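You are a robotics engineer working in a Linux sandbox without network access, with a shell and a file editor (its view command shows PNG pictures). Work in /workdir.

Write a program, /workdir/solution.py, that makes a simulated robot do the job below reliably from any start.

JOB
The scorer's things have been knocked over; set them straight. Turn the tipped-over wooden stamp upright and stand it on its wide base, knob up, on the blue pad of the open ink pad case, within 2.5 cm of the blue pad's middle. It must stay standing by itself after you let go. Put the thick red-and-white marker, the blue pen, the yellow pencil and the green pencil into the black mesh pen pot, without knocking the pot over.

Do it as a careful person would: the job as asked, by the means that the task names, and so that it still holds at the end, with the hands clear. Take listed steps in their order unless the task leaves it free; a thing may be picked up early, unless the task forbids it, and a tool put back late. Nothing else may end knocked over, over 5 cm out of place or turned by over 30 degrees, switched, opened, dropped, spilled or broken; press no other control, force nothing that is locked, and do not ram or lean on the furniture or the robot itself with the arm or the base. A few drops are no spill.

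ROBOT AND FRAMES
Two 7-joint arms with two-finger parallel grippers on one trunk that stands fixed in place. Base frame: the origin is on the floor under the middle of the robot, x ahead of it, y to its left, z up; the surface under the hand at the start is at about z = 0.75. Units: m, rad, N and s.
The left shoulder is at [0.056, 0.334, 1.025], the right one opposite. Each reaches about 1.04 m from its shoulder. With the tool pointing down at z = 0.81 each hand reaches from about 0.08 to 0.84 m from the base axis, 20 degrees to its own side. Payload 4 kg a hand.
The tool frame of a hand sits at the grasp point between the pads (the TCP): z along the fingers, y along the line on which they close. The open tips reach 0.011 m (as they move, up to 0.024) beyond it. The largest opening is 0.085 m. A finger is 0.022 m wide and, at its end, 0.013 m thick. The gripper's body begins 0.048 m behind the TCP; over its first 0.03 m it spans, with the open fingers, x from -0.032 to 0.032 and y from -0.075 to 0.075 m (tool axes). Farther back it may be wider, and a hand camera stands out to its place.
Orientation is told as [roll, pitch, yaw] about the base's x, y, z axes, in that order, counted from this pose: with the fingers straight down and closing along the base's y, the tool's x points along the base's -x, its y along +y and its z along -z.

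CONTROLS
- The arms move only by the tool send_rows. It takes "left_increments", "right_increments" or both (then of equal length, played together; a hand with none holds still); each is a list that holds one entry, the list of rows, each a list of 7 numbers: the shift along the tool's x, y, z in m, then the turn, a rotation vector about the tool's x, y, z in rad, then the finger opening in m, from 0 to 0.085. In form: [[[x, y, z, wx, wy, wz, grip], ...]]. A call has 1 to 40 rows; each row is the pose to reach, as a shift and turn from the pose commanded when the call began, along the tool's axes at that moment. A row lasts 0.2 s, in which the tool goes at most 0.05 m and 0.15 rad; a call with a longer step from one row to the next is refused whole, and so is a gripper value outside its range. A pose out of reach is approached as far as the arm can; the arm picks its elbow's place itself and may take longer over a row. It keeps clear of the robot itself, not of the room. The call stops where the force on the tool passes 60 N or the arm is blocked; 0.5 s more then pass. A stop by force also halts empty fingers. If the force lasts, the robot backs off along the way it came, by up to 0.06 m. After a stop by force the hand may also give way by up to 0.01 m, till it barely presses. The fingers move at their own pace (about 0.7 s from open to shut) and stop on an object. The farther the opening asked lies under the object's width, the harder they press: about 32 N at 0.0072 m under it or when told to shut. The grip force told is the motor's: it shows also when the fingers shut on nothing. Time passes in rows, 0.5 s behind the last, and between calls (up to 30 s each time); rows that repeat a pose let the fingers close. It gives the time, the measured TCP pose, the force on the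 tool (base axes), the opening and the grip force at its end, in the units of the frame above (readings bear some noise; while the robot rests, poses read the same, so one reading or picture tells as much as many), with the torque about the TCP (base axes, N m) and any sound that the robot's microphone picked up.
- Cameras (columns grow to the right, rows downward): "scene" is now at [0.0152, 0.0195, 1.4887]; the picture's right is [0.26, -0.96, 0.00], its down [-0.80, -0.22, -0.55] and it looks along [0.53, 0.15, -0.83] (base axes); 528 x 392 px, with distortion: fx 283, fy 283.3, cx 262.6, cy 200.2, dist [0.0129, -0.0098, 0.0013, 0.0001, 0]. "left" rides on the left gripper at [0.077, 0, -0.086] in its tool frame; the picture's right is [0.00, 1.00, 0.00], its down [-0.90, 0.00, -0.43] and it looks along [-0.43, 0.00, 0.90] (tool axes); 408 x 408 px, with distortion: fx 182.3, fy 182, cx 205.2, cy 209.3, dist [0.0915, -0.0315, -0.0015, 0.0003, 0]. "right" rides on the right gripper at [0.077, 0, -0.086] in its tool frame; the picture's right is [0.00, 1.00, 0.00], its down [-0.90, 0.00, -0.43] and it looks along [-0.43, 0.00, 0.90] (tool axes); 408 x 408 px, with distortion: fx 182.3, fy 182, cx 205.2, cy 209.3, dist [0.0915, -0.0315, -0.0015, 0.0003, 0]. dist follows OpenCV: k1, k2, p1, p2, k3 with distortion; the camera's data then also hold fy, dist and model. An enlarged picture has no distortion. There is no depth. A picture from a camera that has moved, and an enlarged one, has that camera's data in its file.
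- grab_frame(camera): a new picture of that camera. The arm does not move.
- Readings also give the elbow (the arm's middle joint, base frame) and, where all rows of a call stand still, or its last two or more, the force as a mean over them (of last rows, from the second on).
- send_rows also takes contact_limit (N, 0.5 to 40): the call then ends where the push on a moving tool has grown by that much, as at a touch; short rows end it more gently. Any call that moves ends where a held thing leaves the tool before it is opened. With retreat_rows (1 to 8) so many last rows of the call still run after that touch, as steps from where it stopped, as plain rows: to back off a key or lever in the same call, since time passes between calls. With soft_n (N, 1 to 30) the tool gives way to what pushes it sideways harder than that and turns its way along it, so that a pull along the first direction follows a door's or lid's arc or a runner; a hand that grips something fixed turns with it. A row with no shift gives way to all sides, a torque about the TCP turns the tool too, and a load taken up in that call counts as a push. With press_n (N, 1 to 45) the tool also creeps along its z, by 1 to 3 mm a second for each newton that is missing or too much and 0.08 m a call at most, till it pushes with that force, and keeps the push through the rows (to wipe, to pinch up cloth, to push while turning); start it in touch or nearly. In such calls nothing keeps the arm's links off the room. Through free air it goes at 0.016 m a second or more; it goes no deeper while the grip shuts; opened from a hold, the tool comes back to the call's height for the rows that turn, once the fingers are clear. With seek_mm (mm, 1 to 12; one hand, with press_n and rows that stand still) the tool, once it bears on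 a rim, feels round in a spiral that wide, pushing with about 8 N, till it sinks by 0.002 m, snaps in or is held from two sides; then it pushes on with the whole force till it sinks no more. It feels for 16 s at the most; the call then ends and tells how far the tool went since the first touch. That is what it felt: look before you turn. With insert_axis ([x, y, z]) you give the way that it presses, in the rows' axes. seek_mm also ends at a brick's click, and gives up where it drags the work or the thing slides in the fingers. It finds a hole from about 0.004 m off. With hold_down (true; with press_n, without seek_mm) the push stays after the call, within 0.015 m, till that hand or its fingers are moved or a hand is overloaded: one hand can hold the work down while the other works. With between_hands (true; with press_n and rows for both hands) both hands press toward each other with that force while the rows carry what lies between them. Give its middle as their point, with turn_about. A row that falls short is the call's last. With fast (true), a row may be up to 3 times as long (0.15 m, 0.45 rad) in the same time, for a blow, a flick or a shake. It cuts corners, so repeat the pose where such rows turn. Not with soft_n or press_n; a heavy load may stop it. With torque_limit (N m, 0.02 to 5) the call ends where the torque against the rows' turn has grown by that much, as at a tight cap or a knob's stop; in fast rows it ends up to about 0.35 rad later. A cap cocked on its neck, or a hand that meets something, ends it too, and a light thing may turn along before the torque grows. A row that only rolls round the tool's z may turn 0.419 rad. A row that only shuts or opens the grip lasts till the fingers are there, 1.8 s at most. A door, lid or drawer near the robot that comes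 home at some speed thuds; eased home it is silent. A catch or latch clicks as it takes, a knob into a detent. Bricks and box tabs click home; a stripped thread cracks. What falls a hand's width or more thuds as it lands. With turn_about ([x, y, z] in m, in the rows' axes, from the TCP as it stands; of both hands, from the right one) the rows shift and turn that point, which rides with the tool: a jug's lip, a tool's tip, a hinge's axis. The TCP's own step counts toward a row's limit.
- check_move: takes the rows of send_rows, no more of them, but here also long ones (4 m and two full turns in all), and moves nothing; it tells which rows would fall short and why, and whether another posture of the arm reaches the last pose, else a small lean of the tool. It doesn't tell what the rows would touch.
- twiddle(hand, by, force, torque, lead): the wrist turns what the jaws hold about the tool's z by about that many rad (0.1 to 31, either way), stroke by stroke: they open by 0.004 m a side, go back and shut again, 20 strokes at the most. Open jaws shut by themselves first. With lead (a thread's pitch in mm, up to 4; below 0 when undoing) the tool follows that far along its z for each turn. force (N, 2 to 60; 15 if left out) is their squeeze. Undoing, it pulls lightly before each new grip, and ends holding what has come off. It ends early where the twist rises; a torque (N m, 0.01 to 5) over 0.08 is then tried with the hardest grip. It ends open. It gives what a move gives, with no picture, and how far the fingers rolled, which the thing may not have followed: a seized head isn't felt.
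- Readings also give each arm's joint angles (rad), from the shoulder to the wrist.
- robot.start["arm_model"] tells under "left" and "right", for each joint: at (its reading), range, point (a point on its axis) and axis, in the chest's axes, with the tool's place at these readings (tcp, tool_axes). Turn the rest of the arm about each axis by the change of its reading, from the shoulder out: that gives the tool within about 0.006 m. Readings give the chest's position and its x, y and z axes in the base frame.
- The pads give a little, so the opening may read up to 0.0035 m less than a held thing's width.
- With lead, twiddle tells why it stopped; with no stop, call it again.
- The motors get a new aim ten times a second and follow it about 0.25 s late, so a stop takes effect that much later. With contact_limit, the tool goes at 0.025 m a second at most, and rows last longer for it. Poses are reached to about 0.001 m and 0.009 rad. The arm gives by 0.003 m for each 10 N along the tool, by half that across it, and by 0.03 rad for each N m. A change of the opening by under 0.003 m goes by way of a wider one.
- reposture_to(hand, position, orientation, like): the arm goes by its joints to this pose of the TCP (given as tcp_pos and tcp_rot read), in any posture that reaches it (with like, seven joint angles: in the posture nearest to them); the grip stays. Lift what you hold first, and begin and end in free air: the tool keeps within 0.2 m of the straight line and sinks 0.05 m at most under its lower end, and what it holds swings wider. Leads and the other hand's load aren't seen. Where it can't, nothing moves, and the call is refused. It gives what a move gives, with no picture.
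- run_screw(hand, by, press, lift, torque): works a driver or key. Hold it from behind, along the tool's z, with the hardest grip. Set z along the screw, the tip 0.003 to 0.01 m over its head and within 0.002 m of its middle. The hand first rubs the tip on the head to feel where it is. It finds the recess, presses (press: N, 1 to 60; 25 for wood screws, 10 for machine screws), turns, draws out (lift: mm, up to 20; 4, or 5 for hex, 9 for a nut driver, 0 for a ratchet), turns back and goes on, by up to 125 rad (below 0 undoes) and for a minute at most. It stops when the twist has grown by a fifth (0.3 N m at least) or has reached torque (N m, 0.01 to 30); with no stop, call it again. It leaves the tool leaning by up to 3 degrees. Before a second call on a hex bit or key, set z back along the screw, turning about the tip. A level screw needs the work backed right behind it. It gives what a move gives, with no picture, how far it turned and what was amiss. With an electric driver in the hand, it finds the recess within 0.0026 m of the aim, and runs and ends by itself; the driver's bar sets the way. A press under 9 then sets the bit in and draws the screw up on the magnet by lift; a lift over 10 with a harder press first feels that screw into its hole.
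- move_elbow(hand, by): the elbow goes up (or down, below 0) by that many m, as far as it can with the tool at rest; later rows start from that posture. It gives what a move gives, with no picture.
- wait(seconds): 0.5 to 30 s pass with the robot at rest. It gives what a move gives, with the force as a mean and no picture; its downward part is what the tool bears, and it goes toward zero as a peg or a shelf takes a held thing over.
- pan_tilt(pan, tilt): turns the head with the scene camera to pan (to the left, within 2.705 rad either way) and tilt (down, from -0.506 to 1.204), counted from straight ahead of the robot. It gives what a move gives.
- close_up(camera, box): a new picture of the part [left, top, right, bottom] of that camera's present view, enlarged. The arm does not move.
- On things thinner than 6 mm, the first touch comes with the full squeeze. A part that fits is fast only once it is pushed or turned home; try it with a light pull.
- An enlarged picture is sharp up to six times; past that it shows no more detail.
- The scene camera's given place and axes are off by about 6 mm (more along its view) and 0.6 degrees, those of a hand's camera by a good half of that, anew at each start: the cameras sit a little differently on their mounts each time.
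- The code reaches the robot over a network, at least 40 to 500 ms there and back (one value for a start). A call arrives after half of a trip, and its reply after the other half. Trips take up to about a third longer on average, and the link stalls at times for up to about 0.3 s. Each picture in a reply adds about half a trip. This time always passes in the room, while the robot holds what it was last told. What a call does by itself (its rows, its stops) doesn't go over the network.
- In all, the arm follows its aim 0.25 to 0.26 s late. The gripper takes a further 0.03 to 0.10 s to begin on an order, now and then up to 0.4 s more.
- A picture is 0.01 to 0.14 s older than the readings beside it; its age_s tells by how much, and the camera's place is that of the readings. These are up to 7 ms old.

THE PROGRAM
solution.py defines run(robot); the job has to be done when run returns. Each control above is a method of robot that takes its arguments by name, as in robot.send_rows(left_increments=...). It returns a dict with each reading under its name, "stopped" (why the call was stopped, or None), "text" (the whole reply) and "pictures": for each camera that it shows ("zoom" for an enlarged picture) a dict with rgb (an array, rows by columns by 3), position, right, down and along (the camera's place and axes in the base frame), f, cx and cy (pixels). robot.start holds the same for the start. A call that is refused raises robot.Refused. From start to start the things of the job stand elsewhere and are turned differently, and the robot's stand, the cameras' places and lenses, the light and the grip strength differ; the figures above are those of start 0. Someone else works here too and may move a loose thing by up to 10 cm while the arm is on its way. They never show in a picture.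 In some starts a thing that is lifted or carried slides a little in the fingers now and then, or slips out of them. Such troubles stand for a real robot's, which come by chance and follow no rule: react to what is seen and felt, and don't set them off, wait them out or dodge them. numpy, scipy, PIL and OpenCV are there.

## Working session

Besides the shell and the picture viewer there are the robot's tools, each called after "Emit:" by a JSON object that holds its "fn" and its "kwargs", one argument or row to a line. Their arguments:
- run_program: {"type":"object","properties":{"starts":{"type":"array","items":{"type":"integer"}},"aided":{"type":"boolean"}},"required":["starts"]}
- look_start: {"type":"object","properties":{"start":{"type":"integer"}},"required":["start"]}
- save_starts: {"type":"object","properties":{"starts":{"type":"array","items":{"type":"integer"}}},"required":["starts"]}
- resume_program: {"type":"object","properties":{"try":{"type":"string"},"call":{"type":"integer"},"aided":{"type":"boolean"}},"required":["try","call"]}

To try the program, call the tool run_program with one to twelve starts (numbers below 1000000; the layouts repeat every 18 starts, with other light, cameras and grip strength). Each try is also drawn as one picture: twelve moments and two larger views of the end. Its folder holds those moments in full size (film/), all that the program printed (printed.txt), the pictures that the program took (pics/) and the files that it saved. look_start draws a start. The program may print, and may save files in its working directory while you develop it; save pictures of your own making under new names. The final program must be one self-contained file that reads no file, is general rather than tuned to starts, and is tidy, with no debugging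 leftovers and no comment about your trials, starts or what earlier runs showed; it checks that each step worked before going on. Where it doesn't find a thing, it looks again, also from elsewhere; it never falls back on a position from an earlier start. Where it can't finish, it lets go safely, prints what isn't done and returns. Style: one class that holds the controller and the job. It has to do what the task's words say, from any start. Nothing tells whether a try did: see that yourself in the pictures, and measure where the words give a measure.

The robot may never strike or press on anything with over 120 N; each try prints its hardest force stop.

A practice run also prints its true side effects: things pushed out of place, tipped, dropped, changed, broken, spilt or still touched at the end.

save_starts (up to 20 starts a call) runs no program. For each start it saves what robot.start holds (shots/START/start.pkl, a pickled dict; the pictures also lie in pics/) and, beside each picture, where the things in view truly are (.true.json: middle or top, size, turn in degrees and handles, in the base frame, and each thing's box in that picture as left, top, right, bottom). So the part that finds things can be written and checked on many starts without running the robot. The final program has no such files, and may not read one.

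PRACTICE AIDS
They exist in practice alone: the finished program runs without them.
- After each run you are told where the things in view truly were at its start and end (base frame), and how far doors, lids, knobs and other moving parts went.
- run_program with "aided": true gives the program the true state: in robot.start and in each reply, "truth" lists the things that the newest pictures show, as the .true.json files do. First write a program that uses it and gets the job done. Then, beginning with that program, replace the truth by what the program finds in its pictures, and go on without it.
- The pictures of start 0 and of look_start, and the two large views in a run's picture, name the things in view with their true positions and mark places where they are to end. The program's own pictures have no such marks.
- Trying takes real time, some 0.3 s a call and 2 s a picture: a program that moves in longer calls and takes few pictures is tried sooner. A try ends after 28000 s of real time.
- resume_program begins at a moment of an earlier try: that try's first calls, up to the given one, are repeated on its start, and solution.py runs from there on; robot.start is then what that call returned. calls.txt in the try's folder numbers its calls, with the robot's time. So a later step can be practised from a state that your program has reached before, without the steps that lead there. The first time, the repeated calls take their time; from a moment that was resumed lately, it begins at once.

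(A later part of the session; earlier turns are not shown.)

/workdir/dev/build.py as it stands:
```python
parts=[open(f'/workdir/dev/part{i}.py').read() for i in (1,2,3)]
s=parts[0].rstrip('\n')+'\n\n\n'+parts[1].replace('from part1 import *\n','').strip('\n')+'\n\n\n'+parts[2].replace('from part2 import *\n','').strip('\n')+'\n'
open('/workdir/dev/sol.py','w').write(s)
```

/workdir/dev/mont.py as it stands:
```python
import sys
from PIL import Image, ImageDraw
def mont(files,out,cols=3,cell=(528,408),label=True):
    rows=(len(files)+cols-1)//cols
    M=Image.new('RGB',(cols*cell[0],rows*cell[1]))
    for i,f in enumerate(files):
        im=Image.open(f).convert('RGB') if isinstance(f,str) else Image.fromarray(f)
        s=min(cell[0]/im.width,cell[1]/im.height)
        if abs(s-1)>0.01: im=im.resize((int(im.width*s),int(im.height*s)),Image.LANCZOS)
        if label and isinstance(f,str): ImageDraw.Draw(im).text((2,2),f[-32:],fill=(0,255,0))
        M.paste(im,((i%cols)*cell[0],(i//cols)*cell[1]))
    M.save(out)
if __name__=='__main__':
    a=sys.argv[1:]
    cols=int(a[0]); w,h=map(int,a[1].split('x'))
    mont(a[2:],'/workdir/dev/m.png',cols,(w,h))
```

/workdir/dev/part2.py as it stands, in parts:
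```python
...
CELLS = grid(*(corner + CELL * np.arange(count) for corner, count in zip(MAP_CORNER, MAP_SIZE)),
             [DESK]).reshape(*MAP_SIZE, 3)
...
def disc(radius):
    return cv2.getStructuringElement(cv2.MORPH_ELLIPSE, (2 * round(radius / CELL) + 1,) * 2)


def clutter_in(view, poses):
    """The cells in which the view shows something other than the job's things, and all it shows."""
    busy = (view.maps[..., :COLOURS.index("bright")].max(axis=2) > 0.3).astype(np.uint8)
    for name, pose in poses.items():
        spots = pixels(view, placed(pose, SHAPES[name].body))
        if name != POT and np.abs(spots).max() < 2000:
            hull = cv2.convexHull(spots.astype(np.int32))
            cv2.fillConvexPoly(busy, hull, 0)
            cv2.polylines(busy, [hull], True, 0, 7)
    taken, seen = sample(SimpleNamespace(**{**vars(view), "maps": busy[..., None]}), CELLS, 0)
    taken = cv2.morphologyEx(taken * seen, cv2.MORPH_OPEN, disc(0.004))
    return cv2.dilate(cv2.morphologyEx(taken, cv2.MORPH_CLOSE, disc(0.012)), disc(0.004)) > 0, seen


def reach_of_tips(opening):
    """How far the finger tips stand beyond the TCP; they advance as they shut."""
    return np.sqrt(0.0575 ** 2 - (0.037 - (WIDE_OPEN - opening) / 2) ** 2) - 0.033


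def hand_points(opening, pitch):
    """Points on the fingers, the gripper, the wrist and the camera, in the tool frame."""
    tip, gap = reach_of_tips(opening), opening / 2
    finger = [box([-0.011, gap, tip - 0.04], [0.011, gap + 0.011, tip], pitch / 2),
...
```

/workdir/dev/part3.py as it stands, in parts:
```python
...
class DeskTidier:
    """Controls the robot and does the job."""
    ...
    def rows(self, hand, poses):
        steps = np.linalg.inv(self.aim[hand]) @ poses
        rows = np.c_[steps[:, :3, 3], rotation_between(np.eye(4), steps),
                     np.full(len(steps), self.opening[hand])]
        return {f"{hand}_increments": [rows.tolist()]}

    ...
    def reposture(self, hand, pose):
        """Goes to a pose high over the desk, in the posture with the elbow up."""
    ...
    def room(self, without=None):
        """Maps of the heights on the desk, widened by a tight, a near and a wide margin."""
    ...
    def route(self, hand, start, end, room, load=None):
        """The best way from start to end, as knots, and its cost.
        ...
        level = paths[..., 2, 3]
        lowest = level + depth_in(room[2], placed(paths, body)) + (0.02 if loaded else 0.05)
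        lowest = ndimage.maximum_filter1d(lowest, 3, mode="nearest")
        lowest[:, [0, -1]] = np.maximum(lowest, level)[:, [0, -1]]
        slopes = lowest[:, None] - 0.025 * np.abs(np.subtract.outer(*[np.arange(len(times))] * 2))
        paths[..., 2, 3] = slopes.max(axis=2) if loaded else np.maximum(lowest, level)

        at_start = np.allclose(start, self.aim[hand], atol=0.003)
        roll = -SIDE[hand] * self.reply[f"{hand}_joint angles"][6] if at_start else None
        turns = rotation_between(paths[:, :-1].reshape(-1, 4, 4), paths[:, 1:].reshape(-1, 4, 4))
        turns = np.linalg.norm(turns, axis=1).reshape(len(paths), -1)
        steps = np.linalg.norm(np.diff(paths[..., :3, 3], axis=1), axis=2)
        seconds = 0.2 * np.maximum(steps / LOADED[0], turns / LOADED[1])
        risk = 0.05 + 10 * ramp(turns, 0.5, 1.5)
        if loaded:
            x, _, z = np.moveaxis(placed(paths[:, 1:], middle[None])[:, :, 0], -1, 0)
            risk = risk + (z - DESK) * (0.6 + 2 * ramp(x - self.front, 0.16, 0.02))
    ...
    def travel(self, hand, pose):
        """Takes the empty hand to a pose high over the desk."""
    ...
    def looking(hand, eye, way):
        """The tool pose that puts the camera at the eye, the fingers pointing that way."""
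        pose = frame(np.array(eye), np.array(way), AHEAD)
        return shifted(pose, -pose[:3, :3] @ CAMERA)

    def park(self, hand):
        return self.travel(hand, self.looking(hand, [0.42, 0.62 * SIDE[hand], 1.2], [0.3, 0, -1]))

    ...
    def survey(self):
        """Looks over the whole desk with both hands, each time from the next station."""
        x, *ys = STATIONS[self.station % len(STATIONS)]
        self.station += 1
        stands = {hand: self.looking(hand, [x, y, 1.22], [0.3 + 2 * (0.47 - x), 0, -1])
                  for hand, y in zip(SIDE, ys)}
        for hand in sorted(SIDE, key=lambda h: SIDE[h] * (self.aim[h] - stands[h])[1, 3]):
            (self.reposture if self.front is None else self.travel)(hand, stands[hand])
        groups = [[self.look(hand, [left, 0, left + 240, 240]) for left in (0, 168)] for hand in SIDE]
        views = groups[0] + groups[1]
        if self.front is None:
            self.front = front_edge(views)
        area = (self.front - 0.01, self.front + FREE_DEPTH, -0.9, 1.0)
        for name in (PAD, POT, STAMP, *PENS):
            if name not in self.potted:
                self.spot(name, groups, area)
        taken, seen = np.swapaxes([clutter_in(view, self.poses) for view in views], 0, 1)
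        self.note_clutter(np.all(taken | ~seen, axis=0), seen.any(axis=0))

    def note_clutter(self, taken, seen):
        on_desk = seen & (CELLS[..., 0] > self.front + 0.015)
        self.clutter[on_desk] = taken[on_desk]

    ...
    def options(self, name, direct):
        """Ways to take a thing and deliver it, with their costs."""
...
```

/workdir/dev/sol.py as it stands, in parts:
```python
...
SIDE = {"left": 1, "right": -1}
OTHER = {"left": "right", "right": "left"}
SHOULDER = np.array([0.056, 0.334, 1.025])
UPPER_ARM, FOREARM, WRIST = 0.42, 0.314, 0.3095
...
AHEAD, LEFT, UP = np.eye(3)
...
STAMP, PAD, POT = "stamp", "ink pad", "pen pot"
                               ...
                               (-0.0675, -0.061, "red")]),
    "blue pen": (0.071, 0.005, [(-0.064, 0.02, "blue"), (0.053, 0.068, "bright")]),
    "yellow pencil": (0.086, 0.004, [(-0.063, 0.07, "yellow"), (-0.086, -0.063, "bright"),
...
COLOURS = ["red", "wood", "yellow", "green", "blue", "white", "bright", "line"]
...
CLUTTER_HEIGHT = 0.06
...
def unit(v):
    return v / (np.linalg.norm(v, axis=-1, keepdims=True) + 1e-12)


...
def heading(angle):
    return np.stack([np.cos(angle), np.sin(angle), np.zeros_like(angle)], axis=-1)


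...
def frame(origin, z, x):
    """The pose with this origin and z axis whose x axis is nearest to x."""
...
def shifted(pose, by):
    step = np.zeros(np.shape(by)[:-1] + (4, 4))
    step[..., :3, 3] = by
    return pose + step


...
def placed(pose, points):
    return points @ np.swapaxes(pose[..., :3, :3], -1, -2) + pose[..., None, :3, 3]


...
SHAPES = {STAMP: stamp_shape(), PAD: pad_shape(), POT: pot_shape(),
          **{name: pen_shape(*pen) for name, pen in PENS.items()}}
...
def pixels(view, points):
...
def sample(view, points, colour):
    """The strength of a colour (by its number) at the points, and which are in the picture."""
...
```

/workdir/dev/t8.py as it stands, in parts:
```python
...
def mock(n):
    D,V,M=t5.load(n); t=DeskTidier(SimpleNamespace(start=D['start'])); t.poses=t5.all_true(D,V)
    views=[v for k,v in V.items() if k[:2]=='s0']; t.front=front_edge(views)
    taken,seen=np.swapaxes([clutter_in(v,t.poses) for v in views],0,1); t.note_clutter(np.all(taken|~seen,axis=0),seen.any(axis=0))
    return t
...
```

View /workdir/dev/m.png

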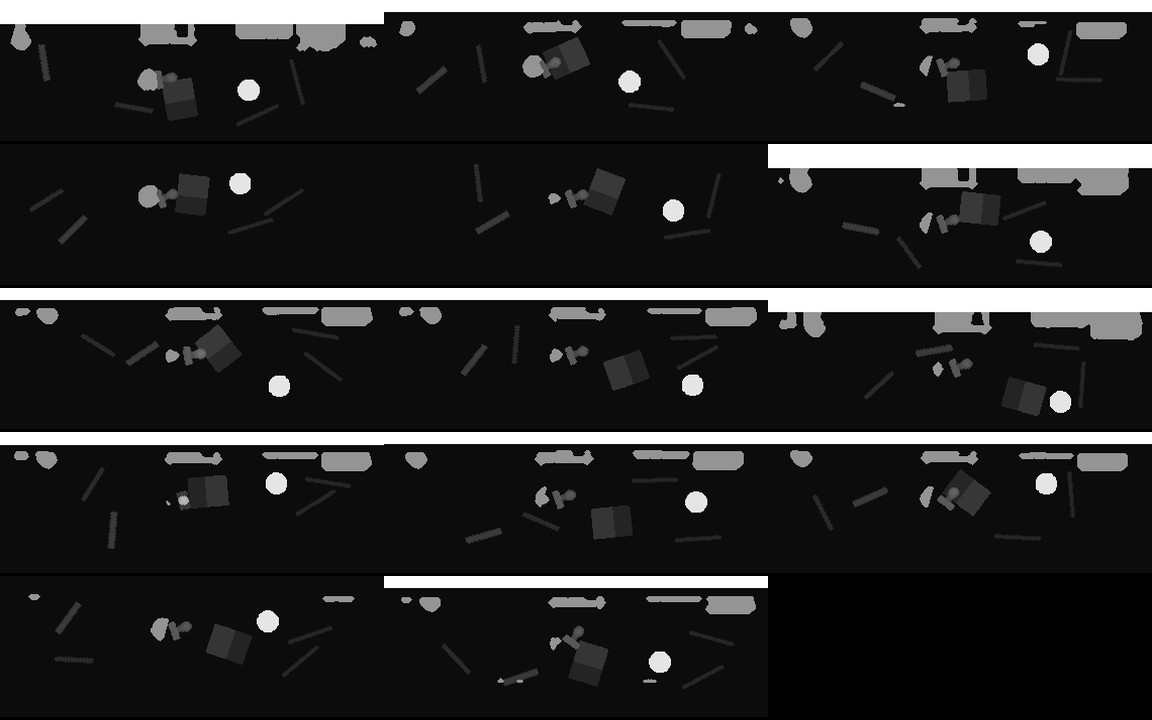

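```bash
cd /workdir; python3 - <<'E'
s=open('dev/part2.py').read()
a=s.index('def clutter_in'); b=s.index('def reach_of_tips')
s=s[:a]+'''def clutter_in(view, poses):
    """The cells where the view shows something other than the job's things, and all that it shows."""
    bright = COLOURS.index("bright")
    busy = (view.maps[..., :bright].max(axis=2) > 0.3).astype(np.uint8)
    border = busy - cv2.erode(busy, np.ones((3, 3)))
    sharp = cv2.erode(view.maps[..., bright], np.ones((7, 7))) < 0.3
    count, blobs = cv2.connectedComponents(busy)
    sharpness = np.bincount(blobs.ravel(), (border * (sharp - 0.25)).ravel(), count)
    busy[sharpness[blobs] < 0] = 0  # the sheen on the desk fades out softly
    for name, pose in poses.items():
        spots = pixels(view, placed(pose, SHAPES[name].body))
        if name != POT and np.abs(spots).max() < 2000:
            hull = cv2.convexHull(spots.astype(np.int32))
            cv2.fillConvexPoly(busy, hull, 0)
            cv2.polylines(busy, [hull], True, 0, 7)
    taken, seen = sample(SimpleNamespace(**{**vars(view), "maps": busy[..., None]}),
                         CELLS + 0.6 * CLUTTER_HEIGHT * UP, 0)
    taken = cv2.morphologyEx(taken * seen, cv2.MORPH_OPEN, disc(0.004))
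    return cv2.morphologyEx(taken, cv2.MORPH_CLOSE, disc(0.012)) > 0, seen


'''+s[b:]
open('dev/part2.py','w').write(s)
s=open('dev/part3.py').read()
s=s.replace("self.note_clutter(np.all(taken | ~seen, axis=0), seen.any(axis=0))","self.note_clutter(taken.any(axis=0), seen.any(axis=0))")
s=s.replace("(CELLS[..., 0] > self.front + 0.015)","(CELLS[..., 0] > self.front + 0.025)")
open('dev/part3.py','w').write(s)
s=open('dev/t8.py').read()
s=s.replace("np.all(taken|~seen,axis=0)","taken.any(axis=0)")
open('dev/t8.py','w').write(s)
E
python3 dev/build.py
cat > solution.py <<'E'
import sys; sys.path.insert(0,'/workdir/dev')
import sol,pickle,time
from sol import *
def feats(hand,paths):
    x,y,z,position=np.moveaxis(paths[...,:3,:],-1,0)
    line=position-WRIST*z-SHOULDER*[1,SIDE[hand],1]; span,line=np.linalg.norm(line,axis=-1),unit(line)
    return span
def run(robot):
    t=DeskTidier(robot); t.front=0.425; rng=np.random.default_rng(5); out=[]
    t.reposture('left',t.looking('left',[0.47,0.42,1.22],[0.3,0,-1])); t.reposture('right',t.looking('right',[0.42,-0.62,1.2],[0.3,0,-1]))
    true_strain=sol.strain
    sol.strain=lambda h,p,roll=None: true_strain(h,p,roll)*WEIGHT
    for hand in ('left','right'):
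        t.park(OTHER[hand])
        for k in range(25):
            c=np.array([rng.uniform(0.47,0.7),rng.uniform(0.1,0.7) if hand=='left' else rng.uniform(-0.43,0.15),0.755]); a=rng.uniform(0,6.28)
            t.poses={POT:frame(np.array([rng.uniform(0.45,0.7),rng.uniform(-0.36,-0.07),0.75]),UP,AHEAD),'blue pen':frame(c,heading(a),UP)}
            sh=SHOULDER*[1,SIDE[hand],0]; o=(c-sh)*[1,1,0]-0.02*AHEAD; eye=sh+o*min(1,0.6/np.linalg.norm(o))+1.09*UP
            ok=t.travel(hand,t.looking(hand,eye,c-eye))
            P=[]
            for WEIGHT in (1,0.05):
                Q=sorted([p for p in t.options('blue pen',True) if p.hand==hand],key=lambda p:p.cost); P+=Q[:1]+[Q[i] for i in rng.permutation(len(Q))[:4]]
            WEIGHT=1
            for p in P:
                hover=shifted(p.grasp,0.07*UP); ap=[*t.route(hand,t.aim[hand],hover,t.room())[0],hover]
                K=np.array([*ap,p.grasp,*p.carry,p.release])
                try: txt=robot.check_move(**t.rows(hand,K))['text']
                except robot.Refused as e: txt='REFUSED '+str(e)
                out.append(dict(hand=hand,K=K,txt=txt,q=t.reply[hand+'_joint angles'],elbow=t.reply[hand+'_elbow'],k=k,ok=ok,cost=p.cost))
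    pickle.dump(out,open('checks.pkl','wb'))
E
```

```text
(no output)
```

Emit:
{"fn": "run_program", "kwargs": {
  "starts": [9],
  "aided": true
}}

```text
start 9: the program crashed; ended at 13 s after 2 calls; force stops 0; side effects: none; picture: runs/010_start9/film.png
truly, at the start (base frame, m): rubber stamp middle [0.6, 0.11, 0.766], turned 20.0 degrees; ink pad top [0.519, -0.048, 0.764], turned -161.0 degrees; marker pen middle [0.572, 0.521, 0.759], turned 142.0 degrees; pen pot middle [0.472, -0.344, 0.799], turned 86.0 degrees; pen middle [0.634, 0.356, 0.755], turned 175.0 degrees; pencil middle [0.661, -0.348, 0.754], turned 92.0 degrees; pencil middle [0.581, -0.363, 0.754], turned 119.0 degrees; ink pad middle [0.531, -0.082, 0.758], turned -161.0 degrees; dial middle [0.585, 0.201, 0.798], turned to 0.0 degrees (shut 0.0, open 355.0); kitchen timer middle [0.585, 0.201, 0.767], turned -91.0 degrees
truly, at the end (base frame, m): rubber stamp middle [0.6, 0.11, 0.766], turned 20.0 degrees; ink pad top [0.519, -0.048, 0.764], turned -161.0 degrees; marker pen middle [0.572, 0.521, 0.759], turned 142.0 degrees; pen pot middle [0.472, -0.344, 0.799], turned 86.0 degrees; pen middle [0.634, 0.356, 0.755], turned 175.0 degrees; pencil middle [0.661, -0.348, 0.754], turned 92.0 degrees; pencil middle [0.581, -0.363, 0.754], turned 119.0 degrees; dial middle [0.585, 0.201, 0.798], turned to 0.0 degrees (shut 0.0, open 355.0); kitchen timer middle [0.585, 0.201, 0.767], turned -91.0 degrees
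truly, parts that move: dial turns from 0 (shut) to 355 (open) degrees: 0 at the start, 0 to 0 on the way, 0 at the end
Traceback (most recent call last):
  File "solution.py", line 19, in run
    ok=t.travel(hand,t.looking(hand,eye,c-eye))
  File "/workdir/dev/sol.py", line 704, in travel
    knots, _ = self.route(hand, self.aim[hand], pose, self.room())
               ~~~~~~~~~~^^^^^^^^^^^^^^^^^^^^^^^^^^^^^^^^^^^^^^^^^
  File "/workdir/dev/sol.py", line 696, in route
    costs = strain(hand, paths, roll) + dot(seconds, risk)
            ~~~~~~^^^^^^^^^^^^^^^^^^^
  File "solution.py", line 12, in <lambda>
    sol.strain=lambda h,p,roll=None: true_strain(h,p,roll)*WEIGHT
                                                           ^^^^^^
NameError: cannot access free variable 'WEIGHT' where it is not associated with a value in enclosing scope
```

```bash
cd /workdir; sed -i 's/    true_strain=sol.strain/    true_strain=sol.strain; WEIGHT=1/' solution.py
```

```text
(no output)
```

Emit:
{"fn": "run_program", "kwargs": {
  "starts": [9],
  "aided": true
}}

```text
start 9: the program ran to its end; ended at 402 s after 553 calls; force stops 0; side effects: none; picture: runs/011_start9/film.png
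truly, at the start (base frame, m): rubber stamp middle [0.6, 0.11, 0.766], turned 20.0 degrees; ink pad top [0.519, -0.048, 0.764], turned -161.0 degrees; marker pen middle [0.572, 0.521, 0.759], turned 142.0 degrees; pen pot middle [0.472, -0.344, 0.799], turned 86.0 degrees; pen middle [0.634, 0.356, 0.755], turned 175.0 degrees; pencil middle [0.661, -0.348, 0.754], turned 92.0 degrees; pencil middle [0.581, -0.363, 0.754], turned 119.0 degrees; ink pad middle [0.531, -0.082, 0.758], turned -161.0 degrees; dial middle [0.585, 0.201, 0.798], turned to 0.0 degrees (shut 0.0, open 355.0); kitchen timer middle [0.585, 0.201, 0.767], turned -91.0 degrees
truly, at the end (base frame, m): rubber stamp middle [0.6, 0.11, 0.766], turned 20.0 degrees; ink pad top [0.519, -0.048, 0.764], turned -161.0 degrees; marker pen middle [0.572, 0.521, 0.759], turned 142.0 degrees; pen pot middle [0.472, -0.344, 0.799], turned 86.0 degrees; pen middle [0.634, 0.356, 0.755], turned 175.0 degrees; pencil middle [0.661, -0.348, 0.754], turned 92.0 degrees; pencil middle [0.581, -0.363, 0.754], turned 119.0 degrees; ink pad middle [0.531, -0.082, 0.758], turned -161.0 degrees; level dial middle [0.797, -0.34, 0.788], turned to 0.0 degrees (shut 0.0, open 70.0); save key middle [0.799, -0.296, 0.781], slid to -0.0 (shut 0.0, open 0.002); new key middle [0.799, -0.262, 0.781], slid to -0.0 (shut 0.0, open 0.002); hint key middle [0.799, -0.228, 0.781], slid to -0.0 (shut 0.0, open 0.002); key box middle [0.795, -0.27, 0.765], turned -90.0 degrees; disc middle [0.755, -0.44, 0.757], turned -70.0 degrees; read key middle [0.799, -0.194, 0.782], slid to -0.0 (shut 0.0, open 0.002)
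truly, parts that move: dial turns from 0 (shut) to 355 (open) degrees: 0 at the start, 0 to 0 on the way, 0 at the end; hint key slides from 0 (shut) to 2 (open) mm: -0 at the start, -0 to -0 on the way, -0 at the end; read key slides from 0 (shut) to 2 (open) mm: -0 at the start, -0 to -0 on the way, -0 at the end; new key slides from 0 (shut) to 2 (open) mm: -0 at the start, -0 to -0 on the way, -0 at the end; save key slides from 0 (shut) to 2 (open) mm: -0 at the start, -0 to -0 on the way, -0 at the end; level dial turns from 0 (shut) to 70 (open) degrees: 0 at the start, 0 to 0 on the way, 0 at the end
```

```bash
cd /workdir && ls && ls dev runs && wc -l dev/part*.py && cat dev/part1.py
```

```text
data
dev
log.txt
pics
runs
shots
solution.py
start0
dev:
__pycache__
build.py
cal.pkl
calib.py
cols.py
geo.py
lib.py
m.png
m0.png
m1.png
m2.png
mont.py
part1.py
part2.py
part3.py
show_a.py
show_b.py
slips.py
sol.py
strips.py
summ.py
t1.py
t2.py
t3.py
t4.py
t5.py
t6.py
t7.py
t8.py

runs:
002_start0
003_start0
003_start1
003_start2
003_start3
003_start4
003_start5
003_start6
003_start7
003_start8
004_start10
004_start11
004_start12
004_start13
004_start14
004_start15
004_start16
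004_start17
004_start9
005_start9
006_start11
006_start14
006_start16
006_start2
006_start3
006_start4
007_start11
007_start16
007_start2
008_start0
008_start2
009_start109
009_start111
009_start113
009_start114
009_start115
009_start117
009_start118
009_start119
009_start121
009_start123
009_start124
009_start125
010_start9
011_start9
  327 dev/part1.py
  250 dev/part2.py
  481 dev/part3.py
 1058 total
"""Stands the stamp on its ink pad, then puts the marker, the pen and the pencils into the pot.

Poses are 4 x 4 matrices in the base frame; the helpers take whole stacks of them. A pen's
frame has its origin in the middle and z along it. The stamp's lies in the middle of its
sole, with z toward the knob and x along the block. The pad's lies in the middle of the blue,
with y toward the lid, and the pot's in the middle of its foot.
"""
from types import SimpleNamespace

import cv2
import numpy as np
from scipy import ndimage
from scipy.spatial.transform import Rotation, Slerp

# The robot.
SIDE = {"left": 1, "right": -1}
OTHER = {"left": "right", "right": "left"}
SHOULDER = np.array([0.056, 0.334, 1.025])
UPPER_ARM, FOREARM, WRIST = 0.42, 0.314, 0.3095
ELBOW_UP = [0.0, 0.3, 0.0, 1.4, 0.0, 1.5, 0.0]
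TOOL_DOWN = np.diag([-1.0, 1.0, -1.0])
CAMERA = np.array([0.077, 0.0, -0.086])
WIDE_OPEN = 0.085

# The things, with their sizes in m.
AHEAD, LEFT, UP = np.eye(3)
DESK = 0.75
STAMP, PAD, POT = "stamp", "ink pad", "pen pot"
POT_RADIUS, POT_HEIGHT = 0.04, 0.098
PAD_HALF, CASE_HALF, CASE_HEIGHT = (0.048, 0.029), (0.055, 0.036), 0.016
BLOCK_HALF, BLOCK_HEIGHT, KNOB = (0.031, 0.016), 0.017, 0.061
HANDLE = np.array([[0.017, 0.034, 0.046, 0.056, 0.061, 0.066, 0.071, 0.075, 0.078],
                   [0.009, 0.0076, 0.0125, 0.016, 0.0167, 0.016, 0.0125, 0.007, 0.001]])
# Half length, radius, and the coloured stretches (from, to, colour), the telling one first.
PENS = {
    "marker": (0.0675, 0.009, [(0.02, 0.0675, "red"), (-0.061, 0.02, "white"),
                               (-0.0675, -0.061, "red")]),
    "blue pen": (0.071, 0.005, [(-0.064, 0.02, "blue"), (0.053, 0.068, "bright")]),
    "yellow pencil": (0.086, 0.004, [(-0.063, 0.07, "yellow"), (-0.086, -0.063, "bright"),
                                     (0.07, 0.08, "bright")]),
    "green pencil": (0.086, 0.004, [(-0.063, 0.07, "green"), (-0.086, -0.063, "bright"),
                                    (0.07, 0.08, "bright")]),
}
# The least share of its outline that a picture has to show of a thing.
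LEAST_MATCH = {STAMP: 0.45, PAD: 0.4, POT: 0.42, "marker": 0.65, "blue pen": 0.7,
               "yellow pencil": 0.55, "green pencil": 0.5}
COLOURS = ["red", "wood", "yellow", "green", "blue", "white", "bright", "line"]

# The map of heights over the desk: its corner, cell size and number of cells.
MAP_CORNER, CELL, MAP_SIZE = np.array([0.1, -0.96]), 0.004, (210, 500)
CLUTTER_HEIGHT = 0.06
FREE_DEPTH = 0.39  # farther behind the desk's front edge, tall things may stand

# Where the two cameras look from, as (x, left camera's y, right camera's y).
STATIONS = [(0.47, 0.42, -0.2), (0.42, 0.62, -0.45), (0.52, 0.25, -0.05), (0.4, 0.1, -0.65)]
# Shift and turn for each row.
FREE, LOADED, CAREFUL = (0.045, 0.14), (0.022, 0.1), (0.004, 0.03)
TRIES = 8


# ---------------------------------------------------------------- geometry

def unit(v):
    return v / (np.linalg.norm(v, axis=-1, keepdims=True) + 1e-12)


def dot(a, b):
    return np.sum(a * b, axis=-1)


def ramp(x, zero, one):
    return np.clip((x - zero) / (one - zero), 0, 1)


def heading(angle):
    return np.stack([np.cos(angle), np.sin(angle), np.zeros_like(angle)], axis=-1)


def grid(*axes):
    """All combinations of the given values, one to a row."""
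    return np.stack(np.meshgrid(*axes, indexing="ij"), axis=-1).reshape(-1, len(axes))


def turn(vectors):
    vectors = np.asarray(vectors, float)
    matrices = Rotation.from_rotvec(vectors.reshape(-1, 3)).as_matrix()
    return matrices.reshape(vectors.shape[:-1] + (3, 3))


def frame(origin, z, x):
    """The pose with this origin and z axis whose x axis is nearest to x."""
    origin, z, x = np.broadcast_arrays(origin, unit(z), x)
    x = unit(x - dot(x, z)[..., None] * z)
    pose = np.zeros(z.shape[:-1] + (4, 4))
    pose[..., :3, :] = np.stack([x, np.cross(z, x), z, origin], axis=-1)
    pose[..., 3, 3] = 1
    return pose


def shifted(pose, by):
    step = np.zeros(np.shape(by)[:-1] + (4, 4))
    step[..., :3, 3] = by
    return pose + step


def nudged(pose, steps):
    """The pose shifted by steps[..., :3] and turned in place by steps[..., 3:]."""
    moved = shifted(pose, steps[..., :3])
    moved[..., :3, :3] = turn(steps[..., 3:]) @ pose[..., :3, :3]
    return moved


def placed(pose, points):
    return points @ np.swapaxes(pose[..., :3, :3], -1, -2) + pose[..., None, :3, 3]


def rotation_between(a, b):
    """The rotation vector that takes pose a's axes to pose b's, in a's axes."""
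    return Rotation.from_matrix(np.swapaxes(a[..., :3, :3], -1, -2) @ b[..., :3, :3]).as_rotvec()


def blend(start, end, shares, laps):
    """Axes between two poses: z swings the short way and rolls, with extra laps if asked."""
    axis = np.cross(start[:3, 2], end[:3, 2])
    swing = unit(axis) * np.arctan2(np.linalg.norm(axis), start[:3, 2] @ end[:3, 2])
    roll = rotation_between(turn(swing) @ start[:3, :3], end)[2] + 2 * np.pi * laps
    shares = shares[..., None]
    return turn(shares * swing) @ start[:3, :3] @ turn(shares * roll[..., None] * UP)


def subdivide(knots, pace):
    """Evenly timed poses along the knots, eased at both ends, within the pace of a row."""
    effort = np.maximum(np.linalg.norm(np.diff(knots[:, :3, 3], axis=0), axis=1) / pace[0],
                        np.linalg.norm(rotation_between(knots[:-1], knots[1:]), axis=1) / pace[1])
    clock = np.r_[0, np.cumsum(effort + 1e-6)]
    speeds = np.r_[0.4, 0.8, np.ones(max(int(np.ceil(clock[-1] - 2.4)), 0)), 0.8, 0.4, 0]
    times = np.minimum(np.cumsum(speeds) / speeds.sum(), 1) * clock[-1]
    poses = np.tile(np.eye(4), (len(times), 1, 1))
    poses[:, :3, :3] = Slerp(clock, Rotation.from_matrix(knots[:, :3, :3]))(times).as_matrix()
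    poses[:, :3, 3] = np.column_stack([np.interp(times, clock, v) for v in knots[:, :3, 3].T])
    return poses


def maximise(score, spread, rng, rounds=14, size=120):
    """Cross-entropy search round zero. Gives the best parameters and their score."""
    mean, cover = np.zeros(len(spread)), np.eye(len(spread))
    for _ in range(rounds):
        tries = mean + rng.standard_normal((size, len(spread))) @ np.linalg.cholesky(cover).T
        best = tries[np.argsort(-score(tries * spread))[:size // 8]]
        cover = 0.3 * cover + 0.7 * (best - mean).T @ (best - mean) / len(best)
        mean = best.mean(axis=0)
    return mean * spread, score(mean[None] * spread)[0]


# ---------------------------------------------------------------- shapes

def outline(points, normals, colour, inset, outset=0.0025, solid=True):
    """Marks on a thing's border: a point inside, one outside, the normal and the colour."""
    normals = unit(np.broadcast_to(normals, points.shape))
    return np.c_[points - inset * normals, points + outset * normals, normals * solid,
                 np.full(len(points), COLOURS.index(colour))]


def lathe(heights, radii, slopes=0.0):
    """Points and normals on a body that is round about z."""
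    ring = heading(np.arange(12) * np.pi / 6)[:, None]
    heights, radii, slopes = (v[:, None] for v in np.broadcast_arrays(heights, radii, slopes))
    return (ring * radii + heights * UP).reshape(-1, 3), (ring - slopes * UP).reshape(-1, 3)


def rectangle(half, count):
    """Points and normals round a level rectangle."""
    normals = np.repeat([AHEAD, LEFT, -AHEAD, -LEFT], count, axis=0)
    along = np.tile(np.linspace(-0.85, 0.85, count), 4)[:, None]
    return (normals + along * np.cross(UP, normals)) * [*half, 0], normals


def box(low, high, pitch):
    """Points on the faces of a box."""
    points = grid(*(np.linspace(a, b, int((b - a) / pitch) + 2) for a, b in zip(low, high)))
    return points[np.any((points == low) | (points == high), axis=1)]


def pen_shape(half, radius, stretches):
    marks = []
    for start, end, colour in stretches:
        heights = np.linspace(start + 0.003, end - 0.003, int((end - start) / 0.012) + 2)
        marks.append(outline(*lathe(heights, radius), colour, min(radius, 0.004)))
        for tip, way in ((start, -1), (end, 1)):
            if colour != "bright" or tip * way > half - 0.008:
                marks.append(outline(np.tile(tip * UP, (2, 1)), way * UP, colour, 0.003, 0.005))
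    start, end, colour = stretches[0]
    return SimpleNamespace(marks=np.vstack(marks), colour=colour, key=(start + end) / 2 * UP,
                           body=lathe(np.linspace(-half, half, 25), radius)[0], rest=radius)


def stamp_shape():
    heights = np.r_[0.024:0.07:0.005, 0.072, 0.075, 0.077]
    radii = np.interp(heights, *HANDLE)
    handle, normals = lathe(heights, radii, np.gradient(radii, heights))
    marks = [outline(handle, normals, "wood", 0.002)]
    rim, outward = rectangle(BLOCK_HALF, 4)
    for slope in (0.2, 1.0, 5.0):
        for height, way in ((0.003, -1), (BLOCK_HEIGHT, 1)):
            marks.append(outline(rim + height * UP, outward + way * slope * UP, "wood", 0.0025))
        corners = grid([-1, 1], [-1, 1], [0.006, 0.01, 0.014])
        marks.append(outline(corners * [*BLOCK_HALF, 1], corners * [1, slope, 0], "wood", 0.0025))
    block = box(np.r_[np.negative(BLOCK_HALF), 0], np.r_[BLOCK_HALF, BLOCK_HEIGHT], 0.005)
    return SimpleNamespace(marks=np.vstack(marks), colour="wood", key=KNOB * UP,
                           body=np.vstack([handle, block]), rest=BLOCK_HALF[1])


def pad_shape():
    long, short = CASE_HALF
    rim, outward = rectangle(CASE_HALF, 6)
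    lid = outline(rim + [0, 2 * short, -0.006], outward, "line", 0.001, 0.006, solid=False)
    marks = [outline(*rectangle(PAD_HALF, 12), "blue", 0.003, 0.003, solid=False), lid[:18]]
    body = grid(np.linspace(-long, long, 38), np.linspace(-short, 3 * short, 49), [0.001])
    body[body[:, 1] > short + 0.004, 2] = -0.007
    return SimpleNamespace(marks=np.vstack(marks), colour="blue", key=0 * UP, body=body,
                           rest=CASE_HEIGHT - 0.001)


def pot_shape():
    marks = []
    for height, count in ((0.004, 30), (POT_HEIGHT - 0.001, 72)):
        ring = heading(np.arange(count) * 2 * np.pi / count)
        marks.append(outline(ring * POT_RADIUS + height * UP, ring, "line", 0.001, 0.004, False))
    top = grid(*[np.arange(-POT_RADIUS, POT_RADIUS, 0.003)] * 2, [POT_HEIGHT])
    return SimpleNamespace(marks=np.vstack(marks), colour=None, key=0 * UP, rest=0.0,
                           body=top[np.hypot(top[:, 0], top[:, 1]) <= POT_RADIUS])


SHAPES = {STAMP: stamp_shape(), PAD: pad_shape(), POT: pot_shape(),
          **{name: pen_shape(*pen) for name, pen in PENS.items()}}


# ---------------------------------------------------------------- pictures

def colour_maps(rgb):
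    """For each of COLOURS, how strongly each pixel shows it."""
    smooth = cv2.GaussianBlur(rgb.astype(np.float32), (0, 0), 0.6)
    hue, saturation, value = np.moveaxis(cv2.cvtColor(smooth, cv2.COLOR_RGB2HSV), -1, 0)
    desk = np.percentile(value, 25)
    bright = ramp(value, 1.2 * desk + 8, 1.6 * desk + 25)
    white = ramp(saturation, 0.35, 0.22) * ramp(value, 1.3 * desk + 25, 1.3 * desk + 70)
    glint = white * ramp(value, 170, 210)

    def tint(middle, width, least, reach):
        near = ramp(np.abs((hue - middle + 180) % 360 - 180), width + 8, width)
        plain = near * ramp(saturation, least, least + 0.12) * ramp(value * saturation, 14, 28)
        return np.maximum(plain, np.minimum(glint, cv2.dilate(plain, np.ones((reach, reach)))))

    shade = np.log(smooth.mean(axis=2) + 12)
    ridge = cv2.GaussianBlur(shade, (0, 0), 0.6) - cv2.GaussianBlur(shade, (0, 0), 2.2)
    ridge *= 1 - 2 * (cv2.GaussianBlur(bright, (0, 0), 4) > 0.55)  # dark lines on light ground
    grain = np.percentile(np.abs(ridge), 35)
    return np.stack([tint(0, 12, 0.35, 1), tint(31, 13, 0.16, 7) * bright, tint(49, 11, 0.25, 3),
                     tint(120, 40, 0.15, 3), tint(222, 20, 0.2, 3), white, bright,
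                     ramp(ridge, grain, 3 * grain + 0.04)], axis=-1)


def make_view(picture, tool, mount):
    """A hand camera's picture; mount is the correction of the camera's place in the tool."""
    axes = np.column_stack([picture["right"], picture["down"], picture["along"]])
    return SimpleNamespace(eye=picture["position"] + tool[:3, :3] @ mount, axes=axes,
                           focal=np.array([picture["f"], picture.get("fy", picture["f"])]),
                           centre=np.array([picture["cx"], picture["cy"]]),
                           bend=picture.get("dist", [0.0, 0.0])[:2],
                           maps=colour_maps(picture["rgb"]))


def pixels(view, points):
    seen = (points - view.eye) @ view.axes
    flat = seen[..., :2] / np.maximum(seen[..., 2:], 1e-6)
    if any(view.bend):
        square = np.minimum(dot(flat, flat), 3.0)[..., None]
        flat = flat * (1 + square * (view.bend[0] + square * view.bend[1]))
    return view.centre + view.focal * flat


def sample(view, points, colour):
    """The strength of a colour (by its number) at the points, and which are in the picture."""
    spot = np.rint(pixels(view, points))
    inside = np.clip(spot, 0, np.array(view.maps.shape[1::-1]) - 1)
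    seen = (spot[..., 0] == inside[..., 0]) & (spot[..., 1] == inside[..., 1])
    inside = inside.astype(int)
    return view.maps[inside[..., 1], inside[..., 0], colour], seen


def match(name, poses, views):
    """For each pose, the share of the thing's outline that the views show there."""
    marks = SHAPES[name].marks
    colours = marks[:, 9].astype(int)
    inner, outer = placed(poses, marks[:, :3]), placed(poses, marks[:, 3:6])
    found = in_view = 0
    for view in views:
        sight = unit(poses[:, None, :3, 3] - view.eye) @ poses[:, :3, :3]
        weight = ramp(np.abs(sight[:, 0] @ marks[:, 6:9].T), 0.45, 0.15)
        within, seen = sample(view, inner, colours)
        beside, also_seen = sample(view, outer, colours)
        weight = weight * (seen & also_seen) / weight.sum(axis=1, keepdims=True)
        found = found + dot(weight, within - beside)
        in_view = in_view + weight.sum(axis=1)
    return found / np.maximum(in_view, 0.85)


def camera_mount(picture, tool, opening, rng):
    """How far a hand camera sits from its given place, told by the light sides of the pads."""
    view = make_view(picture, tool, np.zeros(3))
    light = np.log(cv2.GaussianBlur(picture["rgb"].mean(axis=2), (0, 0), 0.7) + 10)
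    rim, outward = rectangle((0.0029, 0.01775), 9)
    rim, outward = np.roll(rim, 1, axis=1), np.roll(outward, 1, axis=1)
    rim = np.vstack([rim + [0.011, side * (opening / 2 + 0.0045), -0.00845] for side in (1, -1)])
    outward = np.vstack([outward, outward])

    def contrast(mounts, reach):
        spots = (pixels(view, placed(tool, rim + way * reach * outward - mounts[:, None]))
                 for way in (-1, 1))
        within, beside = (ndimage.map_coordinates(light, [s[..., 1], s[..., 0]], order=1)
                          for s in spots)
        return np.clip(within - beside, 0, None).mean(axis=1)

    tries = rng.normal(0, 0.004, (3000, 3))
    rough = tries[np.argmax(contrast(tries, 0.0012))]
    fine, score = maximise(lambda d: contrast(rough + d, 0.0006), np.full(3, 0.001), rng)
    return (rough + fine) * (score > 0.2)
```

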